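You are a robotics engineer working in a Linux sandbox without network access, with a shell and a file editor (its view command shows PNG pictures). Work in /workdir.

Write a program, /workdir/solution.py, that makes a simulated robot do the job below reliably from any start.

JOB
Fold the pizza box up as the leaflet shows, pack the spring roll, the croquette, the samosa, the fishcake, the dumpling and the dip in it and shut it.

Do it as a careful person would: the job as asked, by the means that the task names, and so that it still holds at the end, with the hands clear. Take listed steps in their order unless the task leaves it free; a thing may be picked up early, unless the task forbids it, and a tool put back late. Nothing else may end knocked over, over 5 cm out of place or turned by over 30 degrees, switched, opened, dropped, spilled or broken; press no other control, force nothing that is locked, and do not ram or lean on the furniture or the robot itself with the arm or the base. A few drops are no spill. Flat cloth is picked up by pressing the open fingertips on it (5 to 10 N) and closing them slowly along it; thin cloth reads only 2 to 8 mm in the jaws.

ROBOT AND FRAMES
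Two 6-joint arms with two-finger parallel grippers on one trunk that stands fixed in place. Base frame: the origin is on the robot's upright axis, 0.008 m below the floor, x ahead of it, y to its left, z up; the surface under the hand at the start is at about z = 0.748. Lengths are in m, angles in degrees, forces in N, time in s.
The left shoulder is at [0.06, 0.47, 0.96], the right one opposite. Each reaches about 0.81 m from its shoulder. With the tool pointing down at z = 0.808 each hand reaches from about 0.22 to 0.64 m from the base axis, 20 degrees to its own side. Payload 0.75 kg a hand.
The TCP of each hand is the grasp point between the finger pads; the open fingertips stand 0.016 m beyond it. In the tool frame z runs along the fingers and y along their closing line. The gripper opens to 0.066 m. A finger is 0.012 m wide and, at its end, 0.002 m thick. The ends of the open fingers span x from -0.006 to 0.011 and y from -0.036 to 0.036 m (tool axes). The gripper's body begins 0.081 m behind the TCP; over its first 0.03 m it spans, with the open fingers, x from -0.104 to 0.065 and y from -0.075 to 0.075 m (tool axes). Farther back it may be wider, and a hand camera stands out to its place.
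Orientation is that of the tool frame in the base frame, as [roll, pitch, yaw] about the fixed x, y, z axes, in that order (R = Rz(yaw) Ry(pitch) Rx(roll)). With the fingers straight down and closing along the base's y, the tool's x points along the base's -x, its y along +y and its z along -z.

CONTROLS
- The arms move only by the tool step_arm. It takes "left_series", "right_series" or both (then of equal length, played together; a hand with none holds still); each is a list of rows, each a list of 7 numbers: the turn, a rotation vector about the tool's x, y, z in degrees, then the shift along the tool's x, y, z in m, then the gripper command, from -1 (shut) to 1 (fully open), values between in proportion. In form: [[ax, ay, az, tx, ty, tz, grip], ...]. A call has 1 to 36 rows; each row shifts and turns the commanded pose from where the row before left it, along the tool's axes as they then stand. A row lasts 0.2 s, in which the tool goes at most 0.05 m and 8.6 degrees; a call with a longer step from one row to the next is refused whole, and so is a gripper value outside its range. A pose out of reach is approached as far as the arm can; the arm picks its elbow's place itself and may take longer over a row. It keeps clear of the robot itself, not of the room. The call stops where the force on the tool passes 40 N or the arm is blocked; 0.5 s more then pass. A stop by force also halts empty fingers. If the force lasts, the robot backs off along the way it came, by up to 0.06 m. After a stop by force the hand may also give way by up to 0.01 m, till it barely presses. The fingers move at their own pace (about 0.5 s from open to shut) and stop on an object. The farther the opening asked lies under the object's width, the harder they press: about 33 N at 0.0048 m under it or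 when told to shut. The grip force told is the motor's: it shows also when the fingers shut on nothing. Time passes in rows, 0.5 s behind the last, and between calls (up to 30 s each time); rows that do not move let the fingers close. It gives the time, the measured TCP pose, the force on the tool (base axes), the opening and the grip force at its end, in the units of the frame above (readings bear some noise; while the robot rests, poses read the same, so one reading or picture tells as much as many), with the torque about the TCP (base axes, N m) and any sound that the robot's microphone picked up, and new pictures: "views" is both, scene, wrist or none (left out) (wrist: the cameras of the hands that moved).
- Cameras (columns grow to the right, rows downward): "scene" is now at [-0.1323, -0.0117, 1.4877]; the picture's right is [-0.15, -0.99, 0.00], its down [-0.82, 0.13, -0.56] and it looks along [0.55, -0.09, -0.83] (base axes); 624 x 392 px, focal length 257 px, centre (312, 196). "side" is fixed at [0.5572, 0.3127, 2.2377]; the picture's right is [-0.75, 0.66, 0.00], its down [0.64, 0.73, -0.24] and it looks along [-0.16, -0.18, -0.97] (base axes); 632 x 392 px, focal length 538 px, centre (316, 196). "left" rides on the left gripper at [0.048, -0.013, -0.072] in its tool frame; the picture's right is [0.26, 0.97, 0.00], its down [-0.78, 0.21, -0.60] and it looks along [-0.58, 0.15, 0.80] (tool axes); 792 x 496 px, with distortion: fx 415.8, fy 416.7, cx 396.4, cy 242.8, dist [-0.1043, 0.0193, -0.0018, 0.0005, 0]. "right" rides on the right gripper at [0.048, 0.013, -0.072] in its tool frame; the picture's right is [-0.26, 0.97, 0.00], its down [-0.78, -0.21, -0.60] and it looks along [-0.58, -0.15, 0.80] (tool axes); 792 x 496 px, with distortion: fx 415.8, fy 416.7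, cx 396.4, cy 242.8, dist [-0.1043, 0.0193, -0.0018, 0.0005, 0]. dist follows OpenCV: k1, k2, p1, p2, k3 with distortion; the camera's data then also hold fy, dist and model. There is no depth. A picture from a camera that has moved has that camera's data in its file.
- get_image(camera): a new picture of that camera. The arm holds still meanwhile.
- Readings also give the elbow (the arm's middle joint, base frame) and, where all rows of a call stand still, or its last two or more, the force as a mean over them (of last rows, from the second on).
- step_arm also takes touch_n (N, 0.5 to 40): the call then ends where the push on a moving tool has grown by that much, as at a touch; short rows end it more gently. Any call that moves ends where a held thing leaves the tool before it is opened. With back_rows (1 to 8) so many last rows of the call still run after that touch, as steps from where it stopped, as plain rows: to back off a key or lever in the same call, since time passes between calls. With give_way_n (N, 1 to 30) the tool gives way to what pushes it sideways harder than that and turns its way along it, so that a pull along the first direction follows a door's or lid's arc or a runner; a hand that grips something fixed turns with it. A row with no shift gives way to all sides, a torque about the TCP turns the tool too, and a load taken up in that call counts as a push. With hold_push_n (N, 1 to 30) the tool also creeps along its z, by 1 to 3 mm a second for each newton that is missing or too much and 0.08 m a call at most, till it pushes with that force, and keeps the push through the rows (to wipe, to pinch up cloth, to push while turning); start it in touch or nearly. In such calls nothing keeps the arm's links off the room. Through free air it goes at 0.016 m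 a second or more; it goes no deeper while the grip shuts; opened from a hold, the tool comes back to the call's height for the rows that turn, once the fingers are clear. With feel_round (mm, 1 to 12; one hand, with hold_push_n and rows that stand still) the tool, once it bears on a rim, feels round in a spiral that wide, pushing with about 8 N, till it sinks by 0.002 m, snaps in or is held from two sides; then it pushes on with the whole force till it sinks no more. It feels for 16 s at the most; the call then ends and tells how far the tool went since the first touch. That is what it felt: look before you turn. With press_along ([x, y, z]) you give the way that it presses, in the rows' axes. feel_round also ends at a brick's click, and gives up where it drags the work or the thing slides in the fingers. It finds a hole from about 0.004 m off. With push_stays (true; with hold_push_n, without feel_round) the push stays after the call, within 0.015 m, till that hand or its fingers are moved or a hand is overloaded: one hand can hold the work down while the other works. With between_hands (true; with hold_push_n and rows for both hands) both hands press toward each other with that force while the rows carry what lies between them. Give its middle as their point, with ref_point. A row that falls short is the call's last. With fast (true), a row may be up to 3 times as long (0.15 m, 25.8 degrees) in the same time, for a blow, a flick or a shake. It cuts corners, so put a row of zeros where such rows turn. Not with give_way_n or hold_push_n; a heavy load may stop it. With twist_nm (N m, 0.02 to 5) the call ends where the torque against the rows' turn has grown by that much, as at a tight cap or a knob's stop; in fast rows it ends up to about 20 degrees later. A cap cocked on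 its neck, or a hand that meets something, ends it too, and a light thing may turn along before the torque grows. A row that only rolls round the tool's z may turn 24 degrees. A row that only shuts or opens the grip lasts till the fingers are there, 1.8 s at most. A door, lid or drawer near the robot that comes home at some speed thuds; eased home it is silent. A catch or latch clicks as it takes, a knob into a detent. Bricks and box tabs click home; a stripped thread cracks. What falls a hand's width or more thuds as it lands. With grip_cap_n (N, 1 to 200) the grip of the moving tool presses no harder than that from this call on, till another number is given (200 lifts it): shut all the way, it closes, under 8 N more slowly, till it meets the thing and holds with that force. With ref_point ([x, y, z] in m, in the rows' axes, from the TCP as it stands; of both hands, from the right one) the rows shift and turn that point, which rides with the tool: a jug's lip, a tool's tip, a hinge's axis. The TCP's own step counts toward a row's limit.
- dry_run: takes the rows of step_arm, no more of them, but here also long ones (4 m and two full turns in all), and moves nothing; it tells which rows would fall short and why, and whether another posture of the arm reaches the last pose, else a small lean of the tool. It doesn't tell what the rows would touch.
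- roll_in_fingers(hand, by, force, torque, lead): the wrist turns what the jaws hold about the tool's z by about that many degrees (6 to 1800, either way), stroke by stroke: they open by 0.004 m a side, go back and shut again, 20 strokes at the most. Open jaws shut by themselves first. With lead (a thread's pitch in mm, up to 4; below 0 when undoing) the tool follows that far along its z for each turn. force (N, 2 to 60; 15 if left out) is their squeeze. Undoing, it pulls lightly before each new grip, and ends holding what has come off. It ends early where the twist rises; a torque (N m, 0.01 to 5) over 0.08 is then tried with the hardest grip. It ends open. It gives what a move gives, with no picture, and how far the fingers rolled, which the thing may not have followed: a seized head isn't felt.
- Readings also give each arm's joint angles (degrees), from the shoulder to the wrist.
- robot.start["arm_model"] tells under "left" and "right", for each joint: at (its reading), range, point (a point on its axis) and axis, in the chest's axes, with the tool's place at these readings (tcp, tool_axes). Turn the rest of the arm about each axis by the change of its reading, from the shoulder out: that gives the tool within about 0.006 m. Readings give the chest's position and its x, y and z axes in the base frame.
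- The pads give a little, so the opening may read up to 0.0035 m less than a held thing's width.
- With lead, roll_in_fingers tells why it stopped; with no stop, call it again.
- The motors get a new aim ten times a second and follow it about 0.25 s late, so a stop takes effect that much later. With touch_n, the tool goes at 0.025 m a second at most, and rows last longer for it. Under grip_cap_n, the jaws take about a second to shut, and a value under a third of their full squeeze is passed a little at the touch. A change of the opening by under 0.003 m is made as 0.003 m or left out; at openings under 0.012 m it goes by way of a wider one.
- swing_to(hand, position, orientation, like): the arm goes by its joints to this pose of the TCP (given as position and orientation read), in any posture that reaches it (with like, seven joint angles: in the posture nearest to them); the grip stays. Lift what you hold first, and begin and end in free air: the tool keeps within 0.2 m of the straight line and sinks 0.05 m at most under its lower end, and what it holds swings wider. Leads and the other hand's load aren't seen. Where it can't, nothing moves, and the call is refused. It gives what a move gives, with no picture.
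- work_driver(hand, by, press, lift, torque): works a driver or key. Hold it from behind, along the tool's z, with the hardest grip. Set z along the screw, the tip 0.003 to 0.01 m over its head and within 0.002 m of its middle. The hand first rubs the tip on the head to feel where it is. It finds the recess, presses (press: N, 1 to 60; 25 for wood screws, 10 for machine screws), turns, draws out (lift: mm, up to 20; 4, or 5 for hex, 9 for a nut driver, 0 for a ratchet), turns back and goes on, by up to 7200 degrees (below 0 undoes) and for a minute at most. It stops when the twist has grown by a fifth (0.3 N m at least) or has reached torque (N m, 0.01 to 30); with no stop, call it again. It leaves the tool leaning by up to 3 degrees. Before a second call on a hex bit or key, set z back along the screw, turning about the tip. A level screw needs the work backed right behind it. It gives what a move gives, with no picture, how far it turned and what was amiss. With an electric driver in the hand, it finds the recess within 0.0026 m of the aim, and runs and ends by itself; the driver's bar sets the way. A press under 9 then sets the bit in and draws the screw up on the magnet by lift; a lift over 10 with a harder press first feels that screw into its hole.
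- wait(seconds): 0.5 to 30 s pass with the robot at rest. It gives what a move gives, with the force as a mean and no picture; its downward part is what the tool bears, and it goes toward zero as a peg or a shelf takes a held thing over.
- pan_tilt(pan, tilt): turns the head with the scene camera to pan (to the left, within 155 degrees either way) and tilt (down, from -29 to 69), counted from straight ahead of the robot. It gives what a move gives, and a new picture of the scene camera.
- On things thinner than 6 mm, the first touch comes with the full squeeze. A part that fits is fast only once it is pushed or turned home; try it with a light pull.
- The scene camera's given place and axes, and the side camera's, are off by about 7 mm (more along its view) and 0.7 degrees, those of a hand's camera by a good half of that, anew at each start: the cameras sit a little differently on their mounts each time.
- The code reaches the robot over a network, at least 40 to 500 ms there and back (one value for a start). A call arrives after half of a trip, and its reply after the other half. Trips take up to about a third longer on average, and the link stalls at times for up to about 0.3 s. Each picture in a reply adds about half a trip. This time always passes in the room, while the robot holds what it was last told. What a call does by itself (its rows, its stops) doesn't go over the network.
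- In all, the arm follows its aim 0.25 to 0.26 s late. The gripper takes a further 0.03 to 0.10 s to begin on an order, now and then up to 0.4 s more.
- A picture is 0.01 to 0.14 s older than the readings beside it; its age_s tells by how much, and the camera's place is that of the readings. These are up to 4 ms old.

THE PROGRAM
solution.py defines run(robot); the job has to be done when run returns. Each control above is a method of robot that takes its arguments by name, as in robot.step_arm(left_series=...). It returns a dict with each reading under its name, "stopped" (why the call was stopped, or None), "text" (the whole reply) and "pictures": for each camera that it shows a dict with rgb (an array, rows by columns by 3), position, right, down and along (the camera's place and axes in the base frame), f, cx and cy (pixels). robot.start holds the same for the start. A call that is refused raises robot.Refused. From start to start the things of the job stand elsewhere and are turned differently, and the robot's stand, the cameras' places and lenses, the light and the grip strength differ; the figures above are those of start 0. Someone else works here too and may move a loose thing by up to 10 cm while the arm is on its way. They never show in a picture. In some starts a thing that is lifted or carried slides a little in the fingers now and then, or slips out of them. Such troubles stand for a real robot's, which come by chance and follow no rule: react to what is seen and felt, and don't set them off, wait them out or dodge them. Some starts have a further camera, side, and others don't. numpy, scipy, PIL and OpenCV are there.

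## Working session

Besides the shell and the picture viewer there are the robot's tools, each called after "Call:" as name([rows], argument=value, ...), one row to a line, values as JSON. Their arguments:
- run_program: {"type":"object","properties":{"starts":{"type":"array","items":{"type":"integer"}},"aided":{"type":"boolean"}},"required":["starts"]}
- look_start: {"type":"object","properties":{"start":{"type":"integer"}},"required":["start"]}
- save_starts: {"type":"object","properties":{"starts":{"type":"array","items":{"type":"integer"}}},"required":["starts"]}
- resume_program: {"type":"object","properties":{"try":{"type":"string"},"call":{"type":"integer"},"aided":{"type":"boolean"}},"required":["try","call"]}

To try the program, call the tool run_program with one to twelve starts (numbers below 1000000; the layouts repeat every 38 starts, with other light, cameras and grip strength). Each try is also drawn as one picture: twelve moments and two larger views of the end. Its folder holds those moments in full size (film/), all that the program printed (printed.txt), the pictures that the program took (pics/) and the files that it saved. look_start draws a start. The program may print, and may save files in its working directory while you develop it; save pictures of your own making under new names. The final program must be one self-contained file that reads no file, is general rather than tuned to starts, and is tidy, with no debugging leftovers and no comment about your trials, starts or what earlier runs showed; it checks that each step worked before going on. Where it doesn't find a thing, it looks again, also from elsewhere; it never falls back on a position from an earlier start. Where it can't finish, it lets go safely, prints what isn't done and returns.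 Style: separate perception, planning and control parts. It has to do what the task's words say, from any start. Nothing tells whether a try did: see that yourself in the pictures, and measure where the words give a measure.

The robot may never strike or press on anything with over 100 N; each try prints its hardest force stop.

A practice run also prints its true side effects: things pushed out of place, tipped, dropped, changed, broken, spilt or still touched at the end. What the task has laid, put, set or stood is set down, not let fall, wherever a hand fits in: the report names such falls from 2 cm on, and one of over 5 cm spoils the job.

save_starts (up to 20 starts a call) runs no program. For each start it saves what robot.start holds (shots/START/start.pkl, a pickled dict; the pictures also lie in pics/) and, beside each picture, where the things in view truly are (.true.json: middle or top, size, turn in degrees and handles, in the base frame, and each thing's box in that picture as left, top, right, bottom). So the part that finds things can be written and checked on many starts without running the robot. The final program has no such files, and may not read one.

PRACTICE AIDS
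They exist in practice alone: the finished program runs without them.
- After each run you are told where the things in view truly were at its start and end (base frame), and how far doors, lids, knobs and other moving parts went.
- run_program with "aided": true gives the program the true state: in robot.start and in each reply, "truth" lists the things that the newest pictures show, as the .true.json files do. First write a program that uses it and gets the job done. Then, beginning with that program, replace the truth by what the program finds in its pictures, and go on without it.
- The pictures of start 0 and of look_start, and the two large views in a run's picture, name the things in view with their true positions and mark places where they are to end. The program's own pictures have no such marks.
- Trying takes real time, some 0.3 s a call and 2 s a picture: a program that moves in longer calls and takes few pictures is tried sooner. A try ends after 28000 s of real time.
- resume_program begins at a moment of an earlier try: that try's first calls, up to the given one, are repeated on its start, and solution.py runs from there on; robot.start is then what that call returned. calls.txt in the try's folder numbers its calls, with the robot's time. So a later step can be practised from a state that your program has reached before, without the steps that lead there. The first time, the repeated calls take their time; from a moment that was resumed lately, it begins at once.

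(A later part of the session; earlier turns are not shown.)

```bash
cd /workdir && ls && wc -l src/* old/src/* dev/*.py && cat src/a_geom.py
```

```text
__pycache__
calls.py
dev
mk.sh
mont.py
old
out.sh
pics
runs
shots
solution.py
src
start0
summ.py
   161 src/a_geom.py
   222 src/b_model.py
   483 src/c_see.py
   121 old/src/a_geom.py
    78 old/src/b_box.py
   125 old/src/e_arm.py
   233 old/src/x_quick.py
    45 old/src/z_dev.py
    52 dev/base0.py
    17 dev/camlib.py
     7 dev/ed.py
    60 dev/fit0.py
    15 dev/fit1.py
    26 dev/fit2.py
    25 dev/fric.py
    41 dev/geo.py
    40 dev/ident.py
    29 dev/ident2.py
     6 dev/ident3.py
    15 dev/ident4.py
    15 dev/ident5.py
     8 dev/ident6.py
    27 dev/lay.py
    19 dev/lib.py
    13 dev/orthos.py
    14 dev/tips.py
    37 dev/tips2.py
    15 dev/worlds.py
  1949 total
"""Folds a flat pizza box blank, packs six foods in it and shuts it.

The parts, in this order: geometry, models of the robot and the things,
perception, planning, and control (one arm, then the job).
"""

import re
from collections import namedtuple
from dataclasses import dataclass
from functools import cached_property
from itertools import product

import cv2
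import numpy as np
from scipy.ndimage import distance_transform_edt, label, map_coordinates
from scipy.optimize import least_squares
from scipy.spatial import ConvexHull
from scipy.spatial.transform import Rotation


class Setback(Exception):
    """Something could not be found, planned or done."""


# ===========================================================================
# Geometry (metres and degrees; poses are 4 x 4 matrices or stacks of them)
# ===========================================================================

X, Y, Z = np.eye(3)
SAME = np.eye(4)


def unit(v):
    v = np.asarray(v, float)
    return v / np.maximum(np.linalg.norm(v, axis=-1, keepdims=True), 1e-12)


def shift(x=0.0, y=0.0, z=0.0):
    pose = np.tile(SAME, np.broadcast(x, y, z).shape + (1, 1))
    pose[..., 0, 3], pose[..., 1, 3], pose[..., 2, 3] = x, y, z
    return pose


def turn(axis, degrees):
    x, y, z = axis
    cross = np.array([[0, -z, y, 0], [z, 0, -x, 0], [-y, x, 0, 0], [0, 0, 0, 0]])
    angle = np.radians(np.asarray(degrees, float))[..., None, None]
    return SAME + np.sin(angle) * cross + (1 - np.cos(angle)) * (cross @ cross)


def flat_pose(x, y, z, yaw):
    return shift(x, y, z) @ turn(Z, yaw)


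def step_pose(step):
    """Pose from a rotation vector and a shift."""
    pose = shift(*step[3:])
    pose[:3, :3] = cv2.Rodrigues(np.radians(step[:3]))[0]
    return pose


def step_of(pose):
    return np.r_[Rotation.from_matrix(pose[:3, :3]).as_rotvec(degrees=True), pose[:3, 3]]


def axes(z, x):
    """Orientation with the given z axis whose x axis lies nearest to the given one."""
    z = unit(z)
    x = unit(x - z * np.dot(x, z))
    pose = SAME.copy()
    pose[:3, :3] = np.column_stack([x, np.cross(z, x), z])
    return pose


def inverse(pose):
    return np.linalg.inv(pose)


def place(pose):
    return pose[..., :3, 3]


def yaw_of(pose):
    return np.degrees(np.arctan2(pose[..., 1, 0], pose[..., 0, 0]))


def apply(pose, points):
    """Takes rows of points from a frame to its parent."""
    return np.asarray(points, float) @ pose[..., :3, :3].swapaxes(-1, -2) + pose[..., None, :3, 3]


def between(start, end, metres, degrees):
    """Poses after start up to end, no farther apart than the given shift and turn."""
    step = step_of(inverse(start) @ end)
    count = int(np.ceil(max(np.linalg.norm(step[3:]) / metres, np.linalg.norm(step[:3]) / degrees, 1)))
    return [start @ step_pose(step * (i + 1) / count) for i in range(count)]


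def rectangle(x, y):
    return np.array([(x, -y), (x, y), (-x, y), (-x, -y)])


def circle(radius, corners=12):
    angles = np.arange(corners) * 2 * np.pi / corners
    return radius * np.column_stack([np.cos(angles), np.sin(angles)])


def at_height(outline, z):
    return np.column_stack([outline, np.full(len(outline), z)])


def rim_of(outline, spacing):
    """Points along the sides of an anticlockwise outline, and the outward direction at each."""
    points, outward = [], []
    corners = at_height(outline, 0)
    for a, b in zip(corners, np.roll(corners, -1, 0)):
        count = int(np.linalg.norm(b - a) / spacing)
        points += [a + (b - a) * (i + 0.5) / count for i in range(count)]
        outward += [np.cross(unit(b - a), Z)] * count
    return np.reshape(points, (-1, 3)), np.reshape(outward, (-1, 3))


class Solid:
    """A convex body, given by the planes of its faces."""

    def __init__(self, planes):
        self.planes = planes

    @classmethod
    def prism(cls, outline, low, high):
        hull = ConvexHull(np.vstack([at_height(outline, low), at_height(outline, high)]))
        return cls(np.unique(hull.equations.round(7) + 0.0, axis=0))

    def at(self, frame):
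        return Solid(self.planes @ inverse(frame))

    def heights(self, points):
        """How far the points lie above each face; the first axis counts the faces."""
        flat = self.planes[:, :3] @ points.reshape(-1, 3).T + self.planes[:, 3:]
        return flat.reshape(-1, *points.shape[:-1])

    def distance(self, points):
        return self.heights(points).max(0)

    def hit(self, origin, rays):
        """How far along each unit ray from the origin the body is met."""
        closing = -self.planes[:, :3] @ rays.T
        closing[abs(closing) < 1e-12] = 1e-12
        crossing = self.heights(origin[None]) / closing
        enters = np.where(closing > 0, crossing, 0).max(0)
        leaves = np.where(closing < 0, crossing, np.inf).min(0)
        return np.where((enters < leaves) & (leaves > 0), enters, np.inf)


def depth_behind(solids, origin, points):
    """How far behind each point the line of sight first meets a solid; negative where the point is hidden."""
    ranges = np.linalg.norm(points - origin, axis=1)
    rays = (points - origin) / ranges[:, None]
    return np.min([solid.hit(origin, rays) for solid in solids], axis=0) - ranges
```

```bash
cd /workdir && cat src/b_model.py
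```

```text
# ===========================================================================
# Model: the robot
# ===========================================================================
# Hand poses are those of the point midway between the fingertips, with the tool's axes.

HANDS = ("left", "right")
OTHER = {"left": "right", "right": "left"}
SIGN = {"left": 1, "right": -1, "near": -1, "far": 1}
SHOULDER = {side: np.array([0.06, 0.47 * SIGN[side], 0.96]) for side in HANDS}
UPPER_ARM, FOREARM = np.array([0.0595, 0, 0.3]), 0.3
CROOK = np.degrees(np.arctan2(UPPER_ARM[0], UPPER_ARM[2]))
TIP = shift(0.0027, 0, 0.016)  # the fingertips in the tool frame
WRIST_TO_TIP = shift(z=0.1997) @ TIP
FULL_GAP = 0.066
DOWN = turn(Y, 180)
JOINT_LOW = np.array([-170, -100, CROOK + 12, -170, 10, -174])  # short of the stops and of singular postures
JOINT_HIGH = np.array([170, 68, 172, 170, 125, 174])
CAMERA_MOUNT = {side: shift(0.0457, -0.0127 * SIGN[side], -0.0885)
                @ axes((-0.5767, 0.1527 * SIGN[side], 0.8026), np.array([0.2559 * SIGN[side], 0.9667, 0]))
                for side in HANDS}

# Balls (x, y, z, radius) that fill the hand; those of a finger ride on its jaw.
FINGER_BALLS = np.array([(0, 0.001, -0.003, 0.003), (0, 0.002, -0.015, 0.006)] + [
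    (s * x, y, z, r) for s in (1, -1)
    for x, y, z, r in ((0.007, 0.005, -0.03, 0.007), (0.011, 0.01, -0.046, 0.009), (0.015, 0.015, -0.066, 0.013))])
HAND_BALLS = np.vstack([
    FINGER_BALLS, FINGER_BALLS * [1, -1, 1, 1],
    [(x, y, -0.101, 0.016) for x in (-0.011, 0.011) for y in (-0.064, -0.025, 0.025, 0.064)],
    [(0.051, 0.012, -0.101, 0.013), (0.051, -0.012, -0.101, 0.013), (-0.092, 0, -0.136, 0.03),
     (-0.02, 0, -0.136, 0.033), (0, 0, -0.175, 0.043), (0, 0, -0.216, 0.04)]])
BALL_JAW = np.r_[np.repeat([0.5, -0.5], len(FINGER_BALLS)), np.zeros(len(HAND_BALLS) - 2 * len(FINGER_BALLS))]
LINK_SHARES = np.linspace(0, 1, 7)[1:, None]
BALL_RADII = np.r_[HAND_BALLS[:, 3], np.full(2 * len(LINK_SHARES), 0.042)]

PLATFORM = Solid.prism(rectangle(0.18, 0.62), 0.77, 0.81)
ROBOT_BODY = [PLATFORM] + [Solid.prism(circle(radius, 8) + SHOULDER[side][:2], 0.8, top)
                           for side in HANDS for radius, top in ((0.105, 0.9), (0.06, 1.0))]


def arm_chain(side, q):
    """Elbow, wrist and hand pose at the joint angles q."""
    q = np.moveaxis(q, -1, 0)
    elbow = shift(*SHOULDER[side]) @ turn(Z, q[0]) @ turn(Y, q[1]) @ shift(*UPPER_ARM)
    wrist = elbow @ turn(Y, q[2]) @ shift(z=FOREARM)
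    return place(elbow), place(wrist), wrist @ turn(Z, q[3]) @ turn(Y, q[4]) @ turn(Z, q[5]) @ WRIST_TO_TIP


def forward(side, q):
    return arm_chain(side, q)[2]


def joints_for(side, hand):
    """Elbow-up joint angles for a hand pose; beyond its reach the elbow comes out overstretched."""
    x, y, z = np.moveaxis(place(hand @ inverse(WRIST_TO_TIP)) - SHOULDER[side], -1, 0)
    upper = np.linalg.norm(UPPER_ARM)
    cosine = (x * x + y * y + z * z - upper ** 2 - FOREARM ** 2) / (2 * upper * FOREARM)
    bend = np.arccos(np.clip(cosine, -1, 1)) - np.arccosh(np.maximum(cosine, 1))
    lean = np.arctan2(np.hypot(x, y), z) - np.arctan2(FOREARM * np.sin(bend), upper + FOREARM * np.cos(bend))
    waist, lean, bend = np.degrees([np.arctan2(y, x), lean, bend])
    m = turn(Y, -lean - bend) @ turn(Z, -waist) @ hand
    wrist = np.degrees([np.arctan2(m[..., 1, 2], m[..., 0, 2]), np.arccos(np.clip(m[..., 2, 2], -1, 1)),
                        np.arctan2(m[..., 2, 1], -m[..., 2, 0])])
    return np.stack([waist, lean - CROOK, bend + CROOK, *wrist], -1)


def hand_balls(hand, gap):
    return apply(hand, HAND_BALLS[:, :3] + np.multiply.outer(gap, BALL_JAW)[..., None] * Y)


def arm_balls(side, q, gap):
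    """Middles of the balls of BALL_RADII: hand, forearm and upper arm."""
    elbow, wrist, hand = arm_chain(side, q)
    links = [a[..., None, :] + LINK_SHARES * (b - a)[..., None, :] for a, b in ((wrist, elbow), (elbow, SHOULDER[side]))]
    return np.concatenate([hand_balls(hand, gap), *links], -2)


def read_joints(reply, side):
    """Joint angles that go with the hand pose which the motors report."""
    roll, pitch, yaw = reply[f"{side}_orientation"]
    return joints_for(side, flat_pose(*reply[f"{side}_position"], yaw) @ turn(Y, pitch) @ turn(X, roll) @ TIP)


# ===========================================================================
# Model: the box
# ===========================================================================
# The box frame lies in the middle of the floor panel, half way through the card, with y
# toward the lid and x away from the robot. Outlines are given as on the flat blank.

CARD = 0.003
HALF_WIDTH, HALF_LENGTH, WALL_HEIGHT = 0.1015, 0.1067, 0.0514
Panel = namedtuple("Panel", "parent crease width outline solid")


def box_panels():
    panels = {}

    def add(name, parent, crease, outward, outline):
        outline = np.array(outline)[ConvexHull(outline).vertices]
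        panels[name] = Panel(parent, shift(*crease) @ axes(Z, outward), ((outline - crease) @ outward[:2]).max(),
                             outline, Solid.prism(outline, -CARD / 2, CARD / 2))

    def across(name, parent, outward, inner, outer):
        add(name, parent, (0, inner[1]), outward, [(s * x, y) for x, y in (inner, outer) for s in (1, -1)])

    across("floor", None, Y, (HALF_WIDTH, -HALF_LENGTH), (HALF_WIDTH, HALF_LENGTH))
    across("front wall", "floor", -Y, (0.103, -HALF_LENGTH), (0.103, -0.1578))
    across("wall top", "front wall", -Y, (0.103, -0.1578), (0.0985, -0.1644))
    across("inner wall", "wall top", -Y, (0.0985, -0.1644), (0.0965, -0.2127))
    across("back wall", "floor", Y, (0.102, HALF_LENGTH), (0.102, 0.158))
    across("lid", "back wall", Y, (0.0965, 0.158), (0.0965, 0.36))
    across("lid flap", "lid", Y, (0.093, 0.36), (0.083, 0.403))
    for name in "near", "far":
        s = np.array([SIGN[name], 1])
        add(f"{name} tab", "inner wall", s * (0.056, -0.2127), -Y,
            s * [(0.038, -0.2127), (0.041, -0.2155), (0.072, -0.2155), (0.075, -0.2127)])
        add(f"{name} side", "floor", s * (HALF_WIDTH, 0), s[0] * X,
            s * [(HALF_WIDTH, -0.1032), (0.1529, -0.1032), (0.1529, 0.1032), (HALF_WIDTH, 0.1032)])
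        for end, e in ("front", s * (1, -1)), ("back", s):
            add(f"{name} {end} ear", f"{name} side", e * (0.1285, 0.1032), e[1] * Y,
                e * [(0.1055, 0.1032), (0.1515, 0.1032), (0.1515, 0.1415), (0.142, 0.1612), (0.1055, 0.1612)])
        add(f"{name} wing", "lid", s * (0.0965, 0.273), s[0] * X,
            s * [(0.0965, 0.163), (0.113, 0.1695), (0.122, 0.178), (0.132, 0.193), (0.141, 0.21),
                 (0.141, 0.337), (0.0965, 0.3535)])
    return panels


PANELS = box_panels()


def carried_by(names):
    """The named panels and all that hang on them."""
    found = set(names)
    for name, panel in PANELS.items():
        if panel.parent in found:
            found.add(name)
    return found


class Box:
    """Where the box is and how far each panel is folded at its crease."""

    def __init__(self, frame, angles=None):
        self.frame = frame
        self.angles = dict.fromkeys(PANELS, 0.0) | (angles or {})

    def folded(self, angles):
        return Box(self.frame, self.angles | angles)

    def placed(self, frame):
        return Box(frame, self.angles)

    def crease(self, name, angle):
        """Frame in the middle of a crease: x runs out along the panel when folded by the angle, z is its inner face."""
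        panel = PANELS[name]
        return self.panel_frame(panel.parent) @ panel.crease @ turn(-Y, angle)

    def panel_frame(self, name):
        """Takes a panel's points from the flat blank to the base frame."""
        if name == "floor":
            return self.frame
        return self.crease(name, self.angles[name]) @ inverse(PANELS[name].crease)

    @cached_property
    def frames(self):
        return np.stack(np.broadcast_arrays(*[self.panel_frame(name) for name in PANELS]), -3)

    @cached_property
    def solids(self):
        return [panel.solid.at(frame) for panel, frame in zip(PANELS.values(), self.frames)]


# ===========================================================================
# Model: the other things (frames on the surface that they stand on)
# ===========================================================================

BOARD_OUTLINE, BOARD_HEIGHT = rectangle(0.095, 0.155), 0.01
BOARD = Solid.prism(BOARD_OUTLINE, -0.05, BOARD_HEIGHT)

# The leaflet is a tent. Its frame lies in the middle of the printed face's foot, with x into the tent.
LEAFLET = Solid.prism([(0, 0), (0.193, 0), (0.0965, 0.265)], -0.21, 0.21).at(turn(X, 90))
LEAFLET_FACE = turn(Y, 20) @ axes(-X, -Y)
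LEAFLET_PICTURES = [rectangle(0.0358, 0.0358) + (0.0998, 0.0493),
                    np.array([(-0.0903, 0.0135), (-0.0447, 0.0505), (-0.0443, 0.0675), (-0.108, 0.0935),
                              (-0.154, 0.058), (-0.1545, 0.0405)]),
                    np.array([(0.153, 0.1265), (0.1875, 0.1515), (0.138, 0.1705), (0.1015, 0.1455)])]


# A food's outline and height, the share of its height where it is widest, its colour (red over blue and over green,
# as logarithms, against the table's), the yaws that it can be told in, the turns of the hand that grip it well,
# and its place in the box.
Food = namedtuple("Food", "outline height widest tint yaws grips slot")


def rounded_bar(length, width):
    ends = circle(width / 2) @ turn(Z, 15)[:2, :2] * (0.6, 1.035)
    return ends + np.sign(ends) * (length / 2 - 0.29 * width, 0)


FOODS = {
    "spring roll": Food(rounded_bar(0.085, 0.027), 0.024, 0.5, (0.8, 0.31), range(0, 180, 4), (0, 180), (-0.036, 0.057)),
    "croquette": Food(rounded_bar(0.056, 0.029), 0.026, 0.5, (1.0, 0.43), range(0, 180, 4), (0, 180), (0.049, 0.057)),
    "samosa": Food(circle(1, 6)[:, ::-1] * np.tile([[0.03], [0.021]], (3, 1)), 0.02, 0.4, (0.8, 0.24), range(0, 120, 4),
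                   range(0, 360, 60), (-0.04, 0.008)),
    "fishcake": Food(circle(0.0245), 0.018, 0.5, (0.8, 0.34), [0], range(0, 360, 30), (0.04, 0.008)),
    "dumpling": Food(circle(0.0225), 0.026, 0.45, (0.04, 0.0), [0], range(0, 360, 30), (0.04, -0.047)),
    "dip": Food(circle(0.0225), 0.031, 1.0, (-0.12, 0.0), [0], range(0, 360, 30), (-0.04, -0.047)),
}


class World:
    """What is known of the things on the table."""

    def __init__(self, box, board, leaflet):
        self.box, self.board, self.leaflet = box, board, leaflet
        self.foods = {}  # frames by name
        self.table_map = None

    @property
    def table_height(self):
        return self.board[2, 3]
```

```bash
cd /workdir && cat src/c_see.py
```

```text
# ===========================================================================
# Perception: pictures
# ===========================================================================

CAMERAS = (*HANDS, "scene")
CARD_WARMTH = 0.31  # logarithm of the card's red over blue, against the table's
NOT_CARD = np.array([-2.75, 0, 3.75])  # colour weights that give 0 on card, however lit, and 1 on the table
BRIGHT = np.full(3, 2 / 3)
Edges = namedtuple("Edges", "parts points pixels normals weights")


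class Calibration:
    """What has been learnt about the arms and the cameras."""

    def __init__(self):
        self.offsets = {side: np.zeros(6) for side in HANDS}  # true joint angles less the read ones
        self.mounts = {camera: np.zeros(6) for camera in CAMERAS}  # steps from the nominal camera poses
        self.gains = {camera: np.ones(3) for camera in CAMERAS}  # colour gains that make the table grey


class View:
    """A picture with the stance that the robot had for it."""

    def __init__(self, reply, camera, calibration):
        self.camera, self.calibration, self.picture = camera, calibration, reply["pictures"][camera]
        self.joints = {side: read_joints(reply, side) for side in HANDS}
        self.gaps = {side: reply[f"{side}_finger_gap"] for side in HANDS}
        self.hidden = self.robot_mask()
        colour = cv2.GaussianBlur(self.picture["rgb"].astype(np.float32), (0, 0), 1.0) + 3
        self.colour = colour / np.percentile(colour[..., 0][~self.hidden], 80)

    @property
    def eye(self):
        """The camera's pose by the present calibration."""
        if self.camera in HANDS:
            side = self.camera
            nominal = forward(side, self.joints[side] + self.calibration.offsets[side]) @ CAMERA_MOUNT[side]
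        else:
            nominal = shift(*self.picture["position"]) @ axes(self.picture["along"], np.array(self.picture["right"]))
        return nominal @ step_pose(self.calibration.mounts[self.camera])

    def project(self, points, eye):
        lens = self.picture
        x, y, z = np.moveaxis((points - place(eye)) @ eye[:3, :3], -1, 0)
        x, y = x / np.maximum(z, 0.002), y / np.maximum(z, 0.002)
        if lens.get("dist") is not None:
            k1, k2, p1, p2, k3 = lens["dist"]
            r2 = np.minimum(x * x + y * y, 4)
            gain = 1 + r2 * (k1 + r2 * (k2 + r2 * k3)) + 2 * np.clip(p1 * y + p2 * x, -0.1, 0.1)
            x, y = x * gain + p2 * r2, y * gain + p1 * r2
        return np.stack([lens["f"] * x + lens["cx"], lens.get("fy", lens["f"]) * y + lens["cy"]], -1)

    def pixels_a_metre(self, points, eye):
        return self.picture["f"] / np.maximum((points - place(eye)) @ eye[:3, 2], 0.04)

    def robot_mask(self):
        mask = np.zeros(self.picture["rgb"].shape[:2], np.uint8)
        for side in HANDS:
            if side == self.camera:
                sections = ((0.002, 0.006, 0.004), (-0.03, 0.016, 0.012), (-0.045, 0.023, 0.021), (-0.062, 0.031, 0.03))
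                finger = np.array([(x, self.gaps[side] / 2 + y, z) for z, half, thick in sections
                                   for x in (-half, half) for y in (-0.002, thick)])
                eye = CAMERA_MOUNT[side] @ step_pose(self.calibration.mounts[side])
                for s in 1, -1:
                    cv2.fillConvexPoly(mask, cv2.convexHull(np.int32(self.project(finger * (1, s, 1), eye))), 1)
            else:
                eye = self.eye
                balls = arm_balls(side, self.joints[side] + self.calibration.offsets[side], self.gaps[side])
                radii = (BALL_RADII + 0.006) * self.pixels_a_metre(balls, eye)
                ahead = (balls - place(eye)) @ eye[:3, 2] > 0.03
                for middle, radius in zip(self.project(balls, eye)[ahead], radii[ahead]):
                    cv2.circle(mask, middle.astype(int).tolist(), int(radius), 1, -1)
        return mask > 0

    @cached_property
    def open_colour(self):
        return np.where(self.hidden[..., None], np.nan, self.colour).astype(np.float32)

    def colours(self, pixels):
        """Colours at pixels, the lit table being about (1, 1, 1); NaN on the robot and outside the picture."""
        grid = np.float32(np.clip(pixels, -9, 9999)).reshape(-1, pixels.shape[-2], 2)
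        found = cv2.remap(self.open_colour, grid, None, cv2.INTER_LINEAR, borderValue=(np.nan,) * 3)
        return found.reshape(*pixels.shape[:-1], 3) * self.calibration.gains[self.camera]

    def across(self, points, along, outward, eye):
        """Pixels of points on an edge, and the picture's direction straight out across the edge."""
        pixels = self.project(points, eye)
        normals = unit((self.project(points + 1e-4 * along, eye) - pixels)[..., ::-1] * (1, -1))
        out = np.sum(normals * (self.project(points + 1e-4 * outward, eye) - pixels), -1, keepdims=True)
        return pixels, np.where(out < 0, -normals, normals)


def warmth(colours):
    return np.log(colours[..., 0] / colours[..., 2])


def strongest_rise(profiles, steps, reach, either_way=False):
    """Where along each profile (sampled at the steps, in pixels) it rises most within reach, and by how much."""
    rise, steps = profiles[:, 8:] - profiles[:, :-8], steps[4:-4]
    rise = np.nan_to_num(np.where(either_way, abs(rise), rise))
    best = (rise * np.maximum(1 - (steps / (reach + 2)) ** 4, 0)).argmax(1)
    strength = rise[np.arange(len(rise)), best]
    share = np.maximum(rise - 0.7 * strength[:, None], 0) * (abs(steps - steps[best, None]) < 3.5)
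    return share @ steps / (share.sum(1) + 1e-9), strength


# ===========================================================================
# Perception: finding things in views from above
# ===========================================================================

class Grid:
    """Level cells over a part of the table."""

    def __init__(self, low, high, cell):
        self.low, self.cell = np.asarray(low, float), cell
        self.xy = np.stack(np.meshgrid(*[np.arange(a, b, cell) for a, b in zip(low, high)], indexing="ij"), -1)

    def cells(self, points):
        return (points[..., :2] - self.low) / self.cell

    def colours(self, views, z, solids=()):
        """The median of what the views show at the height z; NaN where none shows it."""
        points = at_height(self.xy.reshape(-1, 2), z)
        layers = []
        for view in views:
            pixels = view.project(points, view.eye)
            pixels[depth_behind([*ROBOT_BODY, *solids], place(view.eye), points) < 0] = -9
            layers.append(view.colours(pixels.reshape(self.xy.shape)))
        layers = np.array(layers)
        order = np.argsort(layers.sum(-1, keepdims=True), 0)
        middle = np.take_along_axis(order, np.isfinite(layers[..., :1]).sum(0, keepdims=True) // 2, 0)
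        return np.take_along_axis(layers, middle, 0)[0]

    def search(self, layers, band, yaws):
        """Where a pattern fits best: score, x, y and yaw.

        Each layer gives outlines, a map of what belongs inside them and one of what belongs in a band round them.
        """
        size = max(np.linalg.norm(outline, axis=1).max() for outlines, _, _ in layers for outline in outlines)
        half = int((size + band) / self.cell) + 1
        found = []
        for yaw in yaws:
            score = 0
            for outlines, inside, outside in layers:
                shape = filled([outline @ turn(Z, -yaw)[:2, :2] / self.cell + half for outline in outlines],
                               (2 * half + 1,) * 2)
                ring = (distance_transform_edt(~shape) * self.cell < band) & ~shape
                for values, mask in (inside, shape), (outside, ring):
                    score += cv2.filter2D(np.float32(np.nan_to_num(values)), -1, np.float32(mask / mask.sum()),
                                          borderType=cv2.BORDER_CONSTANT) / (2 * len(layers))
            found.append((score.max(), *self.xy.reshape(-1, 2)[score.argmax()], yaw))
        return max(found)


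def filled(polygons, shape):
    mask = np.zeros(shape, np.uint8)
    for polygon in polygons:
        cv2.fillPoly(mask, [np.int32(np.round(polygon[:, ::-1] * 16))], 1, shift=4)
    return mask > 0


def likeness(value, wanted, within):
    """1 near the wanted value, 0 at the given distance from it, -1 far off."""
    return np.clip(2.5 * (1 - abs(value - wanted) / within), -1, 1)


TABLE_GRID = Grid((0.0, -0.7), (1.0, 0.95), 0.004)
TABLE_GUESS = 0.742


def learn_table_colour(views, world=None):
    """Sets each camera's gains by the table round the blank or, before that is found, by the brightest ground."""
    if world is None:
        points = at_height(Grid((0.25, -0.3), (0.55, 0.6), 0.01).xy.reshape(-1, 2), TABLE_GUESS)
    else:
        outlines = [TABLE_GRID.cells(apply(world.box.frame, at_height(panel.outline, 0))) for panel in PANELS.values()]
        away = distance_transform_edt(~filled(outlines, TABLE_GRID.xy.shape[:2])) * TABLE_GRID.cell
        points = at_height(TABLE_GRID.xy[(away > 0.012) & (away < 0.04)], world.table_height)
    for camera in CAMERAS:
        colours = np.vstack([view.colours(view.project(points, view.eye)) for view in views if view.camera == camera])
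        colours = colours[np.isfinite(colours[:, 0])]
        if len(colours) > 50:
            colours = colours[colours[:, 2] >= np.percentile(colours[:, 2], 85 if world is None else 40)]
            views[0].calibration.gains[camera] *= np.median(colours[:, :1] / colours, axis=0)


def find_things(views, table_height):
    """Finds the flat blank, the board and the leaflet."""
    def found(name, layers, yaws):
        score, x, y, yaw = TABLE_GRID.search(layers, 0.028, yaws)
        if score < 0.33:
            raise Setback(f"the {name} was not found")
        return flat_pose(x, y, table_height, yaw)

    colours = TABLE_GRID.colours(views, table_height + 0.005)
    card = likeness(warmth(colours), CARD_WARMTH + 0.06, 0.22)
    box = found("blank", [([panel.outline for panel in PANELS.values()], card, -card)], range(-90, 91, 2))
    slate = np.minimum(likeness(warmth(colours), -0.4, 0.22), likeness(colours[..., 2], 0.55, 0.35))
    board = found("board", [([BOARD_OUTLINE], slate, likeness(warmth(colours), 0.1, 0.25))], range(0, 180, 3))
    layers = []
    for outline in LEAFLET_PICTURES:
        middle = apply(LEAFLET_FACE, at_height(outline, 0)).mean(0)
        warm = warmth(TABLE_GRID.colours([view for view in views if view.camera in HANDS], table_height + middle[2]))
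        layers.append(([circle(0.03) + middle[:2]], likeness(warm, 0.5, 0.35), likeness(warm, -0.1, 0.22)))
    return World(Box(box @ shift(z=CARD / 2)), board, found("leaflet", layers, range(-60, 61, 2)))


def map_table(views, world):
    """For each cell, how far it lies within the table, and how far from the other things that lie there."""
    def depth_within(mask):
        return (distance_transform_edt(mask) - distance_transform_edt(~mask)) * TABLE_GRID.cell

    def smoothed(mask):
        return cv2.medianBlur(np.uint8(mask), 7) > 0

    colours = TABLE_GRID.colours(views, world.table_height, [LEAFLET.at(world.leaflet)])
    outlines = [(world.box.frame, panel.outline) for panel in PANELS.values()]
    outlines += [(world.board, BOARD_OUTLINE), (world.leaflet, rectangle(0.12, 0.23) + (0.1, 0))]
    known = filled([TABLE_GRID.cells(apply(frame, at_height(outline, 0))) for frame, outline in outlines], colours.shape[:2])
    gaudy = smoothed((warmth(colours) > 0.6) | (colours[..., 0] > 1.3 * colours[..., 1])) & (depth_within(known) < -0.03)
    pieces, _ = label(smoothed(known | ((warmth(colours) > -0.09) & (colours[..., 0] > 0.45))) & ~gaudy)
    ground = pieces == pieces[tuple(TABLE_GRID.cells(place(world.box.frame)).astype(int))]
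    before_edge = (np.cumsum(ground, 0) == 0) & ground.any(0)
    return np.array([depth_within(ground), depth_within((ground | before_edge) & ~gaudy)])


def find_foods(views, names, middle, reach, height):
    """Finds those of the foods that stand at the given height within reach of a place; their frames by name."""
    grid = Grid(middle[:2] - reach - 0.05, middle[:2] + reach + 0.05, 0.0015)
    taken, found = np.zeros(grid.xy.shape[:2], bool), {}
    maps = {}
    for name in names:
        food = FOODS[name]
        colours = grid.colours(views, height + food.height * food.widest)
        warm, red = warmth(colours), np.log(colours[..., 0] / colours[..., 1])
        if food.tint[0] > CARD_WARMTH:
            kind = np.minimum(likeness(warm, 1.2, 0.62), likeness(red / np.maximum(warm, 0.1), 0.37, 0.2))
            hue = likeness(red / np.maximum(warm, 0.1), food.tint[1] / food.tint[0], 0.08)
        else:
            kind = np.minimum(likeness(warm, -0.02, 0.24), likeness(colours[..., 0], 1.4, 0.78))
            hue = likeness(warm, food.tint[0], 0.1)
        maps[name] = (np.minimum(kind, 0.75 + 0.25 * hue), -kind)
    while maps:
        (score, x, y, yaw), name = max(
            (grid.search([([FOODS[name].outline], np.where(taken, -1, inside), np.where(taken, 0.5, outside))], 0.007,
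                         FOODS[name].yaws), name) for name, (inside, outside) in maps.items())
        if score < 0.4:
            break
        del maps[name]
        found[name] = flat_pose(x, y, height, yaw)
        taken |= filled([grid.cells(apply(found[name], at_height(1.1 * FOODS[name].outline, 0)))], taken.shape)
    return found


# ===========================================================================
# Perception: fitting the models to the edges in the pictures
# ===========================================================================

PARTS = [*PANELS, "board", "leaflet"]


def part_rims():
    """Points round all flat parts: their part, place, outward direction and half thickness."""
    shapes = [(name, panel.outline, 0.006, CARD / 2) for name, panel in PANELS.items()]
    shapes += [("board", BOARD_OUTLINE, 0.012, BOARD_HEIGHT / 2)]
    shapes += [("leaflet", outline, 0.012, 0.0) for outline in LEAFLET_PICTURES]
    rows = [(PARTS.index(name), point, outward, half)
            for name, outline, spacing, half in shapes for point, outward in zip(*rim_of(outline, spacing))]
    return [np.array(column) for column in zip(*rows)]


RIM_PARTS, RIM_POINTS, RIM_OUTWARD, RIM_HALF = part_rims()


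def part_frames(world):
    return np.concatenate([world.box.frames, [world.board @ shift(z=BOARD_HEIGHT / 2), world.leaflet @ LEAFLET_FACE]])


def moved(frames, points, share=1):
    """Takes each point by its own frame to the base frame; with a share of 0, each direction."""
    return np.einsum("...ij,...j->...i", frames[..., :3, :3], points) + share * place(frames)


def match_edges(view, eye, world, names, metres, pixels):
    """Finds the outlines of the named parts in a view, within the given metres plus pixels of where they are expected.

    All points of the outline that should show are returned; those that were not found have no weight.
    """
    chosen = np.isin(RIM_PARTS, [PARTS.index(name) for name in names])
    parts, points, outward = RIM_PARTS[chosen], RIM_POINTS[chosen], RIM_OUTWARD[chosen]
    frames, origin = part_frames(world)[parts], place(eye)
    sight = moved(inverse(frames), origin) - points
    points = points - np.sign(sight[:, 2:] * np.sum(sight * outward, 1, keepdims=True)) * RIM_HALF[chosen, None] * Z
    along, spots = moved(frames, np.cross(Z, outward), 0), moved(frames, points)
    beside = unit(np.cross(along, spots - origin))
    beside *= np.sign(np.sum(beside * moved(frames, outward + np.sign(points * Z), 0), 1, keepdims=True))
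    behind = depth_behind(world.box.solids, origin, spots + 0.003 * beside)
    on_card = np.isfinite(np.minimum(behind, depth_behind(world.box.solids, origin, spots + 0.008 * beside)))
    middles, normals = view.across(spots, along, beside, eye)
    shown = depth_behind([*world.box.solids, *ROBOT_BODY, LEAFLET.at(world.leaflet)], origin, spots) > -0.003
    shown &= np.isfinite(view.colours(middles[:, None] + normals[:, None] * [[-3], [3]])).all((1, 2))
    shown &= ~on_card | (np.isfinite(behind) & (behind > 0.015))
    if not shown.any():
        return Edges(parts[:0], points[:0], middles[:0], normals[:0], np.zeros(0))
    parts, points, middles, normals, on_card = parts[shown], points[shown], middles[shown], normals[shown], on_card[shown]
    reach = pixels + metres * view.pixels_a_metre(spots[shown], eye)[:, None]
    steps = np.arange(-int(reach.max()) - 5, int(reach.max()) + 5.1, 0.5)
    colours = view.colours(middles[:, None] + normals[:, None] * steps[:, None])
    mix = np.where((on_card | (parts == PARTS.index("board")))[:, None], BRIGHT, NOT_CARD)
    offsets, strength = strongest_rise(np.einsum("nsc,nc->ns", colours, mix), steps, reach, on_card[:, None])
    return Edges(parts, points, middles + normals * offsets[:, None], normals,
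                 (strength > 0.22) * np.where(on_card, 0.5, 1.0))


def misfit(view, eye, frames, edges):
    """Pixels by which each edge point is off."""
    return np.sum((view.project(moved(frames[edges.parts], edges.points), eye) - edges.pixels) * edges.normals, 1)


def softened(errors, scale):
    """Lets errors beyond the scale count for ever less."""
    return np.sign(errors) * np.sqrt(np.log1p((errors / scale) ** 2))


MOUNT_SPREAD = np.array([0.3, 0.3, 0.3, 0.004, 0.004, 0.004])
OFFSET_SPREAD = np.array([0.8, 0.6, 0.8, 2.5, 2.5, 2.5])


def match_fingers(views):
    """Finds the open fingers' edges in the views of one hand, and by them how its camera sits."""
    view, rows = views[0], []
    for s in 1, -1:
        for start, end, count in (((-0.0039, 0, 0), (0.0038, 0, 0), 6),
                                  ((-0.00545, 0.0001, -0.002), (-0.01315, 0.0018, -0.03), 8),
                                  ((0.0054, 0.0027, -0.002), (0.01215, 0.00655, -0.025), 8)):
            line = np.linspace(start, end, count)
            rows += [np.multiply((p + Y * FULL_GAP / 2, unit(line[-1] - line[0]), p - (0, 0.002, -0.015)), (1, s, 1))
                     for p in line]
    points, along, outward = np.moveaxis(rows, 1, 0)
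    light = np.sqrt(np.mean([other.colour.mean(2) for other in views], axis=0))
    mount = np.zeros(6)

    def eye(step):
        return CAMERA_MOUNT[view.camera] @ step_pose(step)

    for reach in 35, 20, 8, 4, 3:
        middles, normals = view.across(points, along, outward, eye(mount))
        steps = np.arange(-reach - 5, reach + 5.1, 0.5)
        lines = middles[:, None] + normals[:, None] * steps[:, None]
        offsets, _ = strongest_rise(map_coordinates(light, [lines[..., 1], lines[..., 0]], order=1), steps, reach)
        edges = Edges(np.zeros(len(points), int), points, middles + normals * offsets[:, None], normals, 1)
        mount = least_squares(lambda step: np.r_[softened(misfit(view, eye(step), SAME[None], edges), reach / 3),
                                                 step / MOUNT_SPREAD], mount, x_scale=MOUNT_SPREAD).x
    view.calibration.mounts[view.camera] = mount
    return edges


def calibrate(views, fingers, world, reaches):
    """Fits the joints' offsets, the cameras' mounts and the things' places to all views together."""
    calibration = views[0].calibration
    spread = np.r_[np.tile(OFFSET_SPREAD, 2), np.tile(MOUNT_SPREAD, 2), 2 * MOUNT_SPREAD,
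                   np.tile([0.05, 0.05, 10], 3), 0.02]

    def adopt(x):
        calibration.offsets = dict(zip(HANDS, x[:12].reshape(2, 6)))
        calibration.mounts = dict(zip(CAMERAS, x[12:30].reshape(3, 6)))
        box, board, leaflet = [frame @ flat_pose(dx, dy, x[39], yaw) for frame, (dx, dy, yaw)
                               in zip((world.box.frame, world.board, world.leaflet), x[30:39].reshape(3, 3))]
        return World(Box(box), board, leaflet)

    def errors(x):
        frames, parts = part_frames(adopt(x)), [x / spread]
        for view, edges in zip(views, matches):
            off = softened(misfit(view, view.eye, frames, edges), reach / 3) * reach / 3
            parts.append(off * edges.weights * (4 if view.camera == "scene" else 2) / np.sqrt(len(off) + 20))
        for side in HANDS:
            view = next(view for view in views if view.camera == side)
            eye = CAMERA_MOUNT[side] @ step_pose(calibration.mounts[side])
            parts.append(softened(misfit(view, eye, SAME[None], fingers[side]), 2))
        return np.concatenate(parts)

    for reach in reaches:
        matches = [match_edges(view, view.eye, world, PARTS, 0, reach / (3 if view.camera == "scene" else 1))
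                   for view in views]
        start = np.concatenate([*calibration.offsets.values(), *calibration.mounts.values(), np.zeros(10)])
        world = adopt(least_squares(errors, start, x_scale=spread, max_nfev=8, method="lm").x)
    return world


# ===========================================================================
# Perception: following the box as it is folded and moved
# ===========================================================================

def contrast(views, guesses, names, every):
    """For a stack of guessed boxes, how plainly the views show edges round the named panels."""
    chosen = np.flatnonzero(np.isin(RIM_PARTS, [PARTS.index(name) for name in names]))[::every]
    frames = guesses.frames[:, RIM_PARTS[chosen]]
    spots = moved(frames, RIM_POINTS[chosen])
    along, outward = [moved(frames, way, 0) for way in (np.cross(Z, RIM_OUTWARD[chosen]), RIM_OUTWARD[chosen])]
    total = 0
    for view in views:
        pixels, normals = view.across(spots, along, outward, view.eye)
        step = normals * (1 + 0.005 * view.pixels_a_metre(spots, view.eye))[..., None]
        inner, outer = view.colours(pixels - step), view.colours(pixels + step)
        edge = np.clip(np.maximum((outer - inner) @ NOT_CARD, abs((outer - inner) @ BRIGHT)), 0, 0.5)
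        total += np.nansum(edge - np.clip(inner @ NOT_CARD - 0.4, 0, 0.5), -1)
    return total


def search_place(views, box, names, metres, degrees):
    offsets = np.arange(-metres, metres + 0.001, 0.006)
    x, y = np.reshape(np.meshgrid(offsets, offsets), (2, -1))
    found = []
    for yaw in range(-degrees, degrees + 1, 2):
        frames = box.frame @ flat_pose(x, y, 0, yaw)
        scores = contrast(views, box.placed(frames), names, 4)
        found.append((scores.max(), frames[scores.argmax()]))
    return box.placed(max(found, key=lambda pair: pair[0])[1])


def search_angles(views, box, ranges):
    """Tries the angles in the ranges, crease by crease; the back wall and the lid are tried together."""
    chain = [name for name in ("back wall", "lid") if name in ranges]
    for group in [chain] * bool(chain) + [[name] for name in PANELS if name in ranges and name not in chain]:
        angles = np.array(list(product(*[np.arange(ranges[name][0], ranges[name][1] + 1, 2.0) for name in group])))
        scores = contrast(views, box.folded(dict(zip(group, angles.T))), carried_by(group), len(group))
        box = box.folded(dict(zip(group, angles[scores.argmax()])))
    return box


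def fit_box(views, world, box, names):
    """Fits the box's place and the named creases to the edges in the views, as the first view's hand has it.

    Gives the box, the share of its outline that was found, and for each crease the length of edge that bears it out.
    """
    play = np.array([0.25, 0.25, 0.25, 0.002, 0.002, 0.002])
    spread = np.r_[0.01, 0.01, 3, [8] * len(names), play * (1, 1, 1, 0.25, 0.25, 0.25), np.tile(play, len(views) - 1)]
    eyes = [view.eye for view in views]

    def unpack(x):
        angles = {name: box.angles[name] + change for name, change in zip(names, x[3:])}
        guess = box.placed(box.frame @ flat_pose(x[0], x[1], 0, x[2])).folded(angles)
        steps = x[3 + len(names):].reshape(-1, 6)
        return World(guess, world.board, world.leaflet), [eye @ step_pose(step) for eye, step in zip(eyes, steps)]

    def match(x, metres):
        guess, looks = unpack(x)
        matches = [match_edges(view, eye, guess, PANELS, metres, 2) for view, eye in zip(views, looks)]
        scales = [0.7 + metres / 4 * view.pixels_a_metre(moved(guess.box.frames[edges.parts], edges.points), eye)
                  for view, eye, edges in zip(views, looks, matches)]
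        return matches, np.concatenate(scales), np.concatenate([edges.weights for edges in matches])

    def offsets(x):
        guess, looks = unpack(x)
        return np.concatenate([misfit(view, eye, guess.box.frames, edges) for view, eye, edges in zip(views, looks, matches)])

    x = np.zeros(len(spread))
    for metres in 0.008, 0.005, 0.003:
        matches, scales, weights = match(x, metres)
        x = least_squares(lambda x: np.r_[softened(offsets(x), scales) * weights * 0.7, x / spread], x,
                          x_scale=spread, max_nfev=6).x
    parts = np.concatenate([edges.parts for edges in matches])
    votes = np.where((weights > 0) & (abs(offsets(x)) < 2.2 * scales), 1, -1)
    support = {name: 0.006 * votes[np.isin(parts, [PARTS.index(part) for part in carried_by([name])])].sum() for name in names}
    return unpack(x)[0].box, (votes > 0).sum() / (len(votes) + 15), support


def track_box(views, world, ranges):
    """The box as the views show it, the creases named in ranges being sought anew; raises if they leave it in doubt."""
    still = set(PANELS) - carried_by(ranges)
    for metres, degrees in (0.018, 6), (0.132, 40):
        guess = search_angles(views, search_place(views, world.box, still, metres, degrees), ranges)
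        box, share, support = fit_box(views, world, guess, list(ranges))
        if share > 0.6:
            break
    else:
        raise Setback("the box was not seen clearly")
    for name, length in support.items():
        if length < 0.04:
            raise Setback(f"the {name} was not seen clearly")
    return box
```

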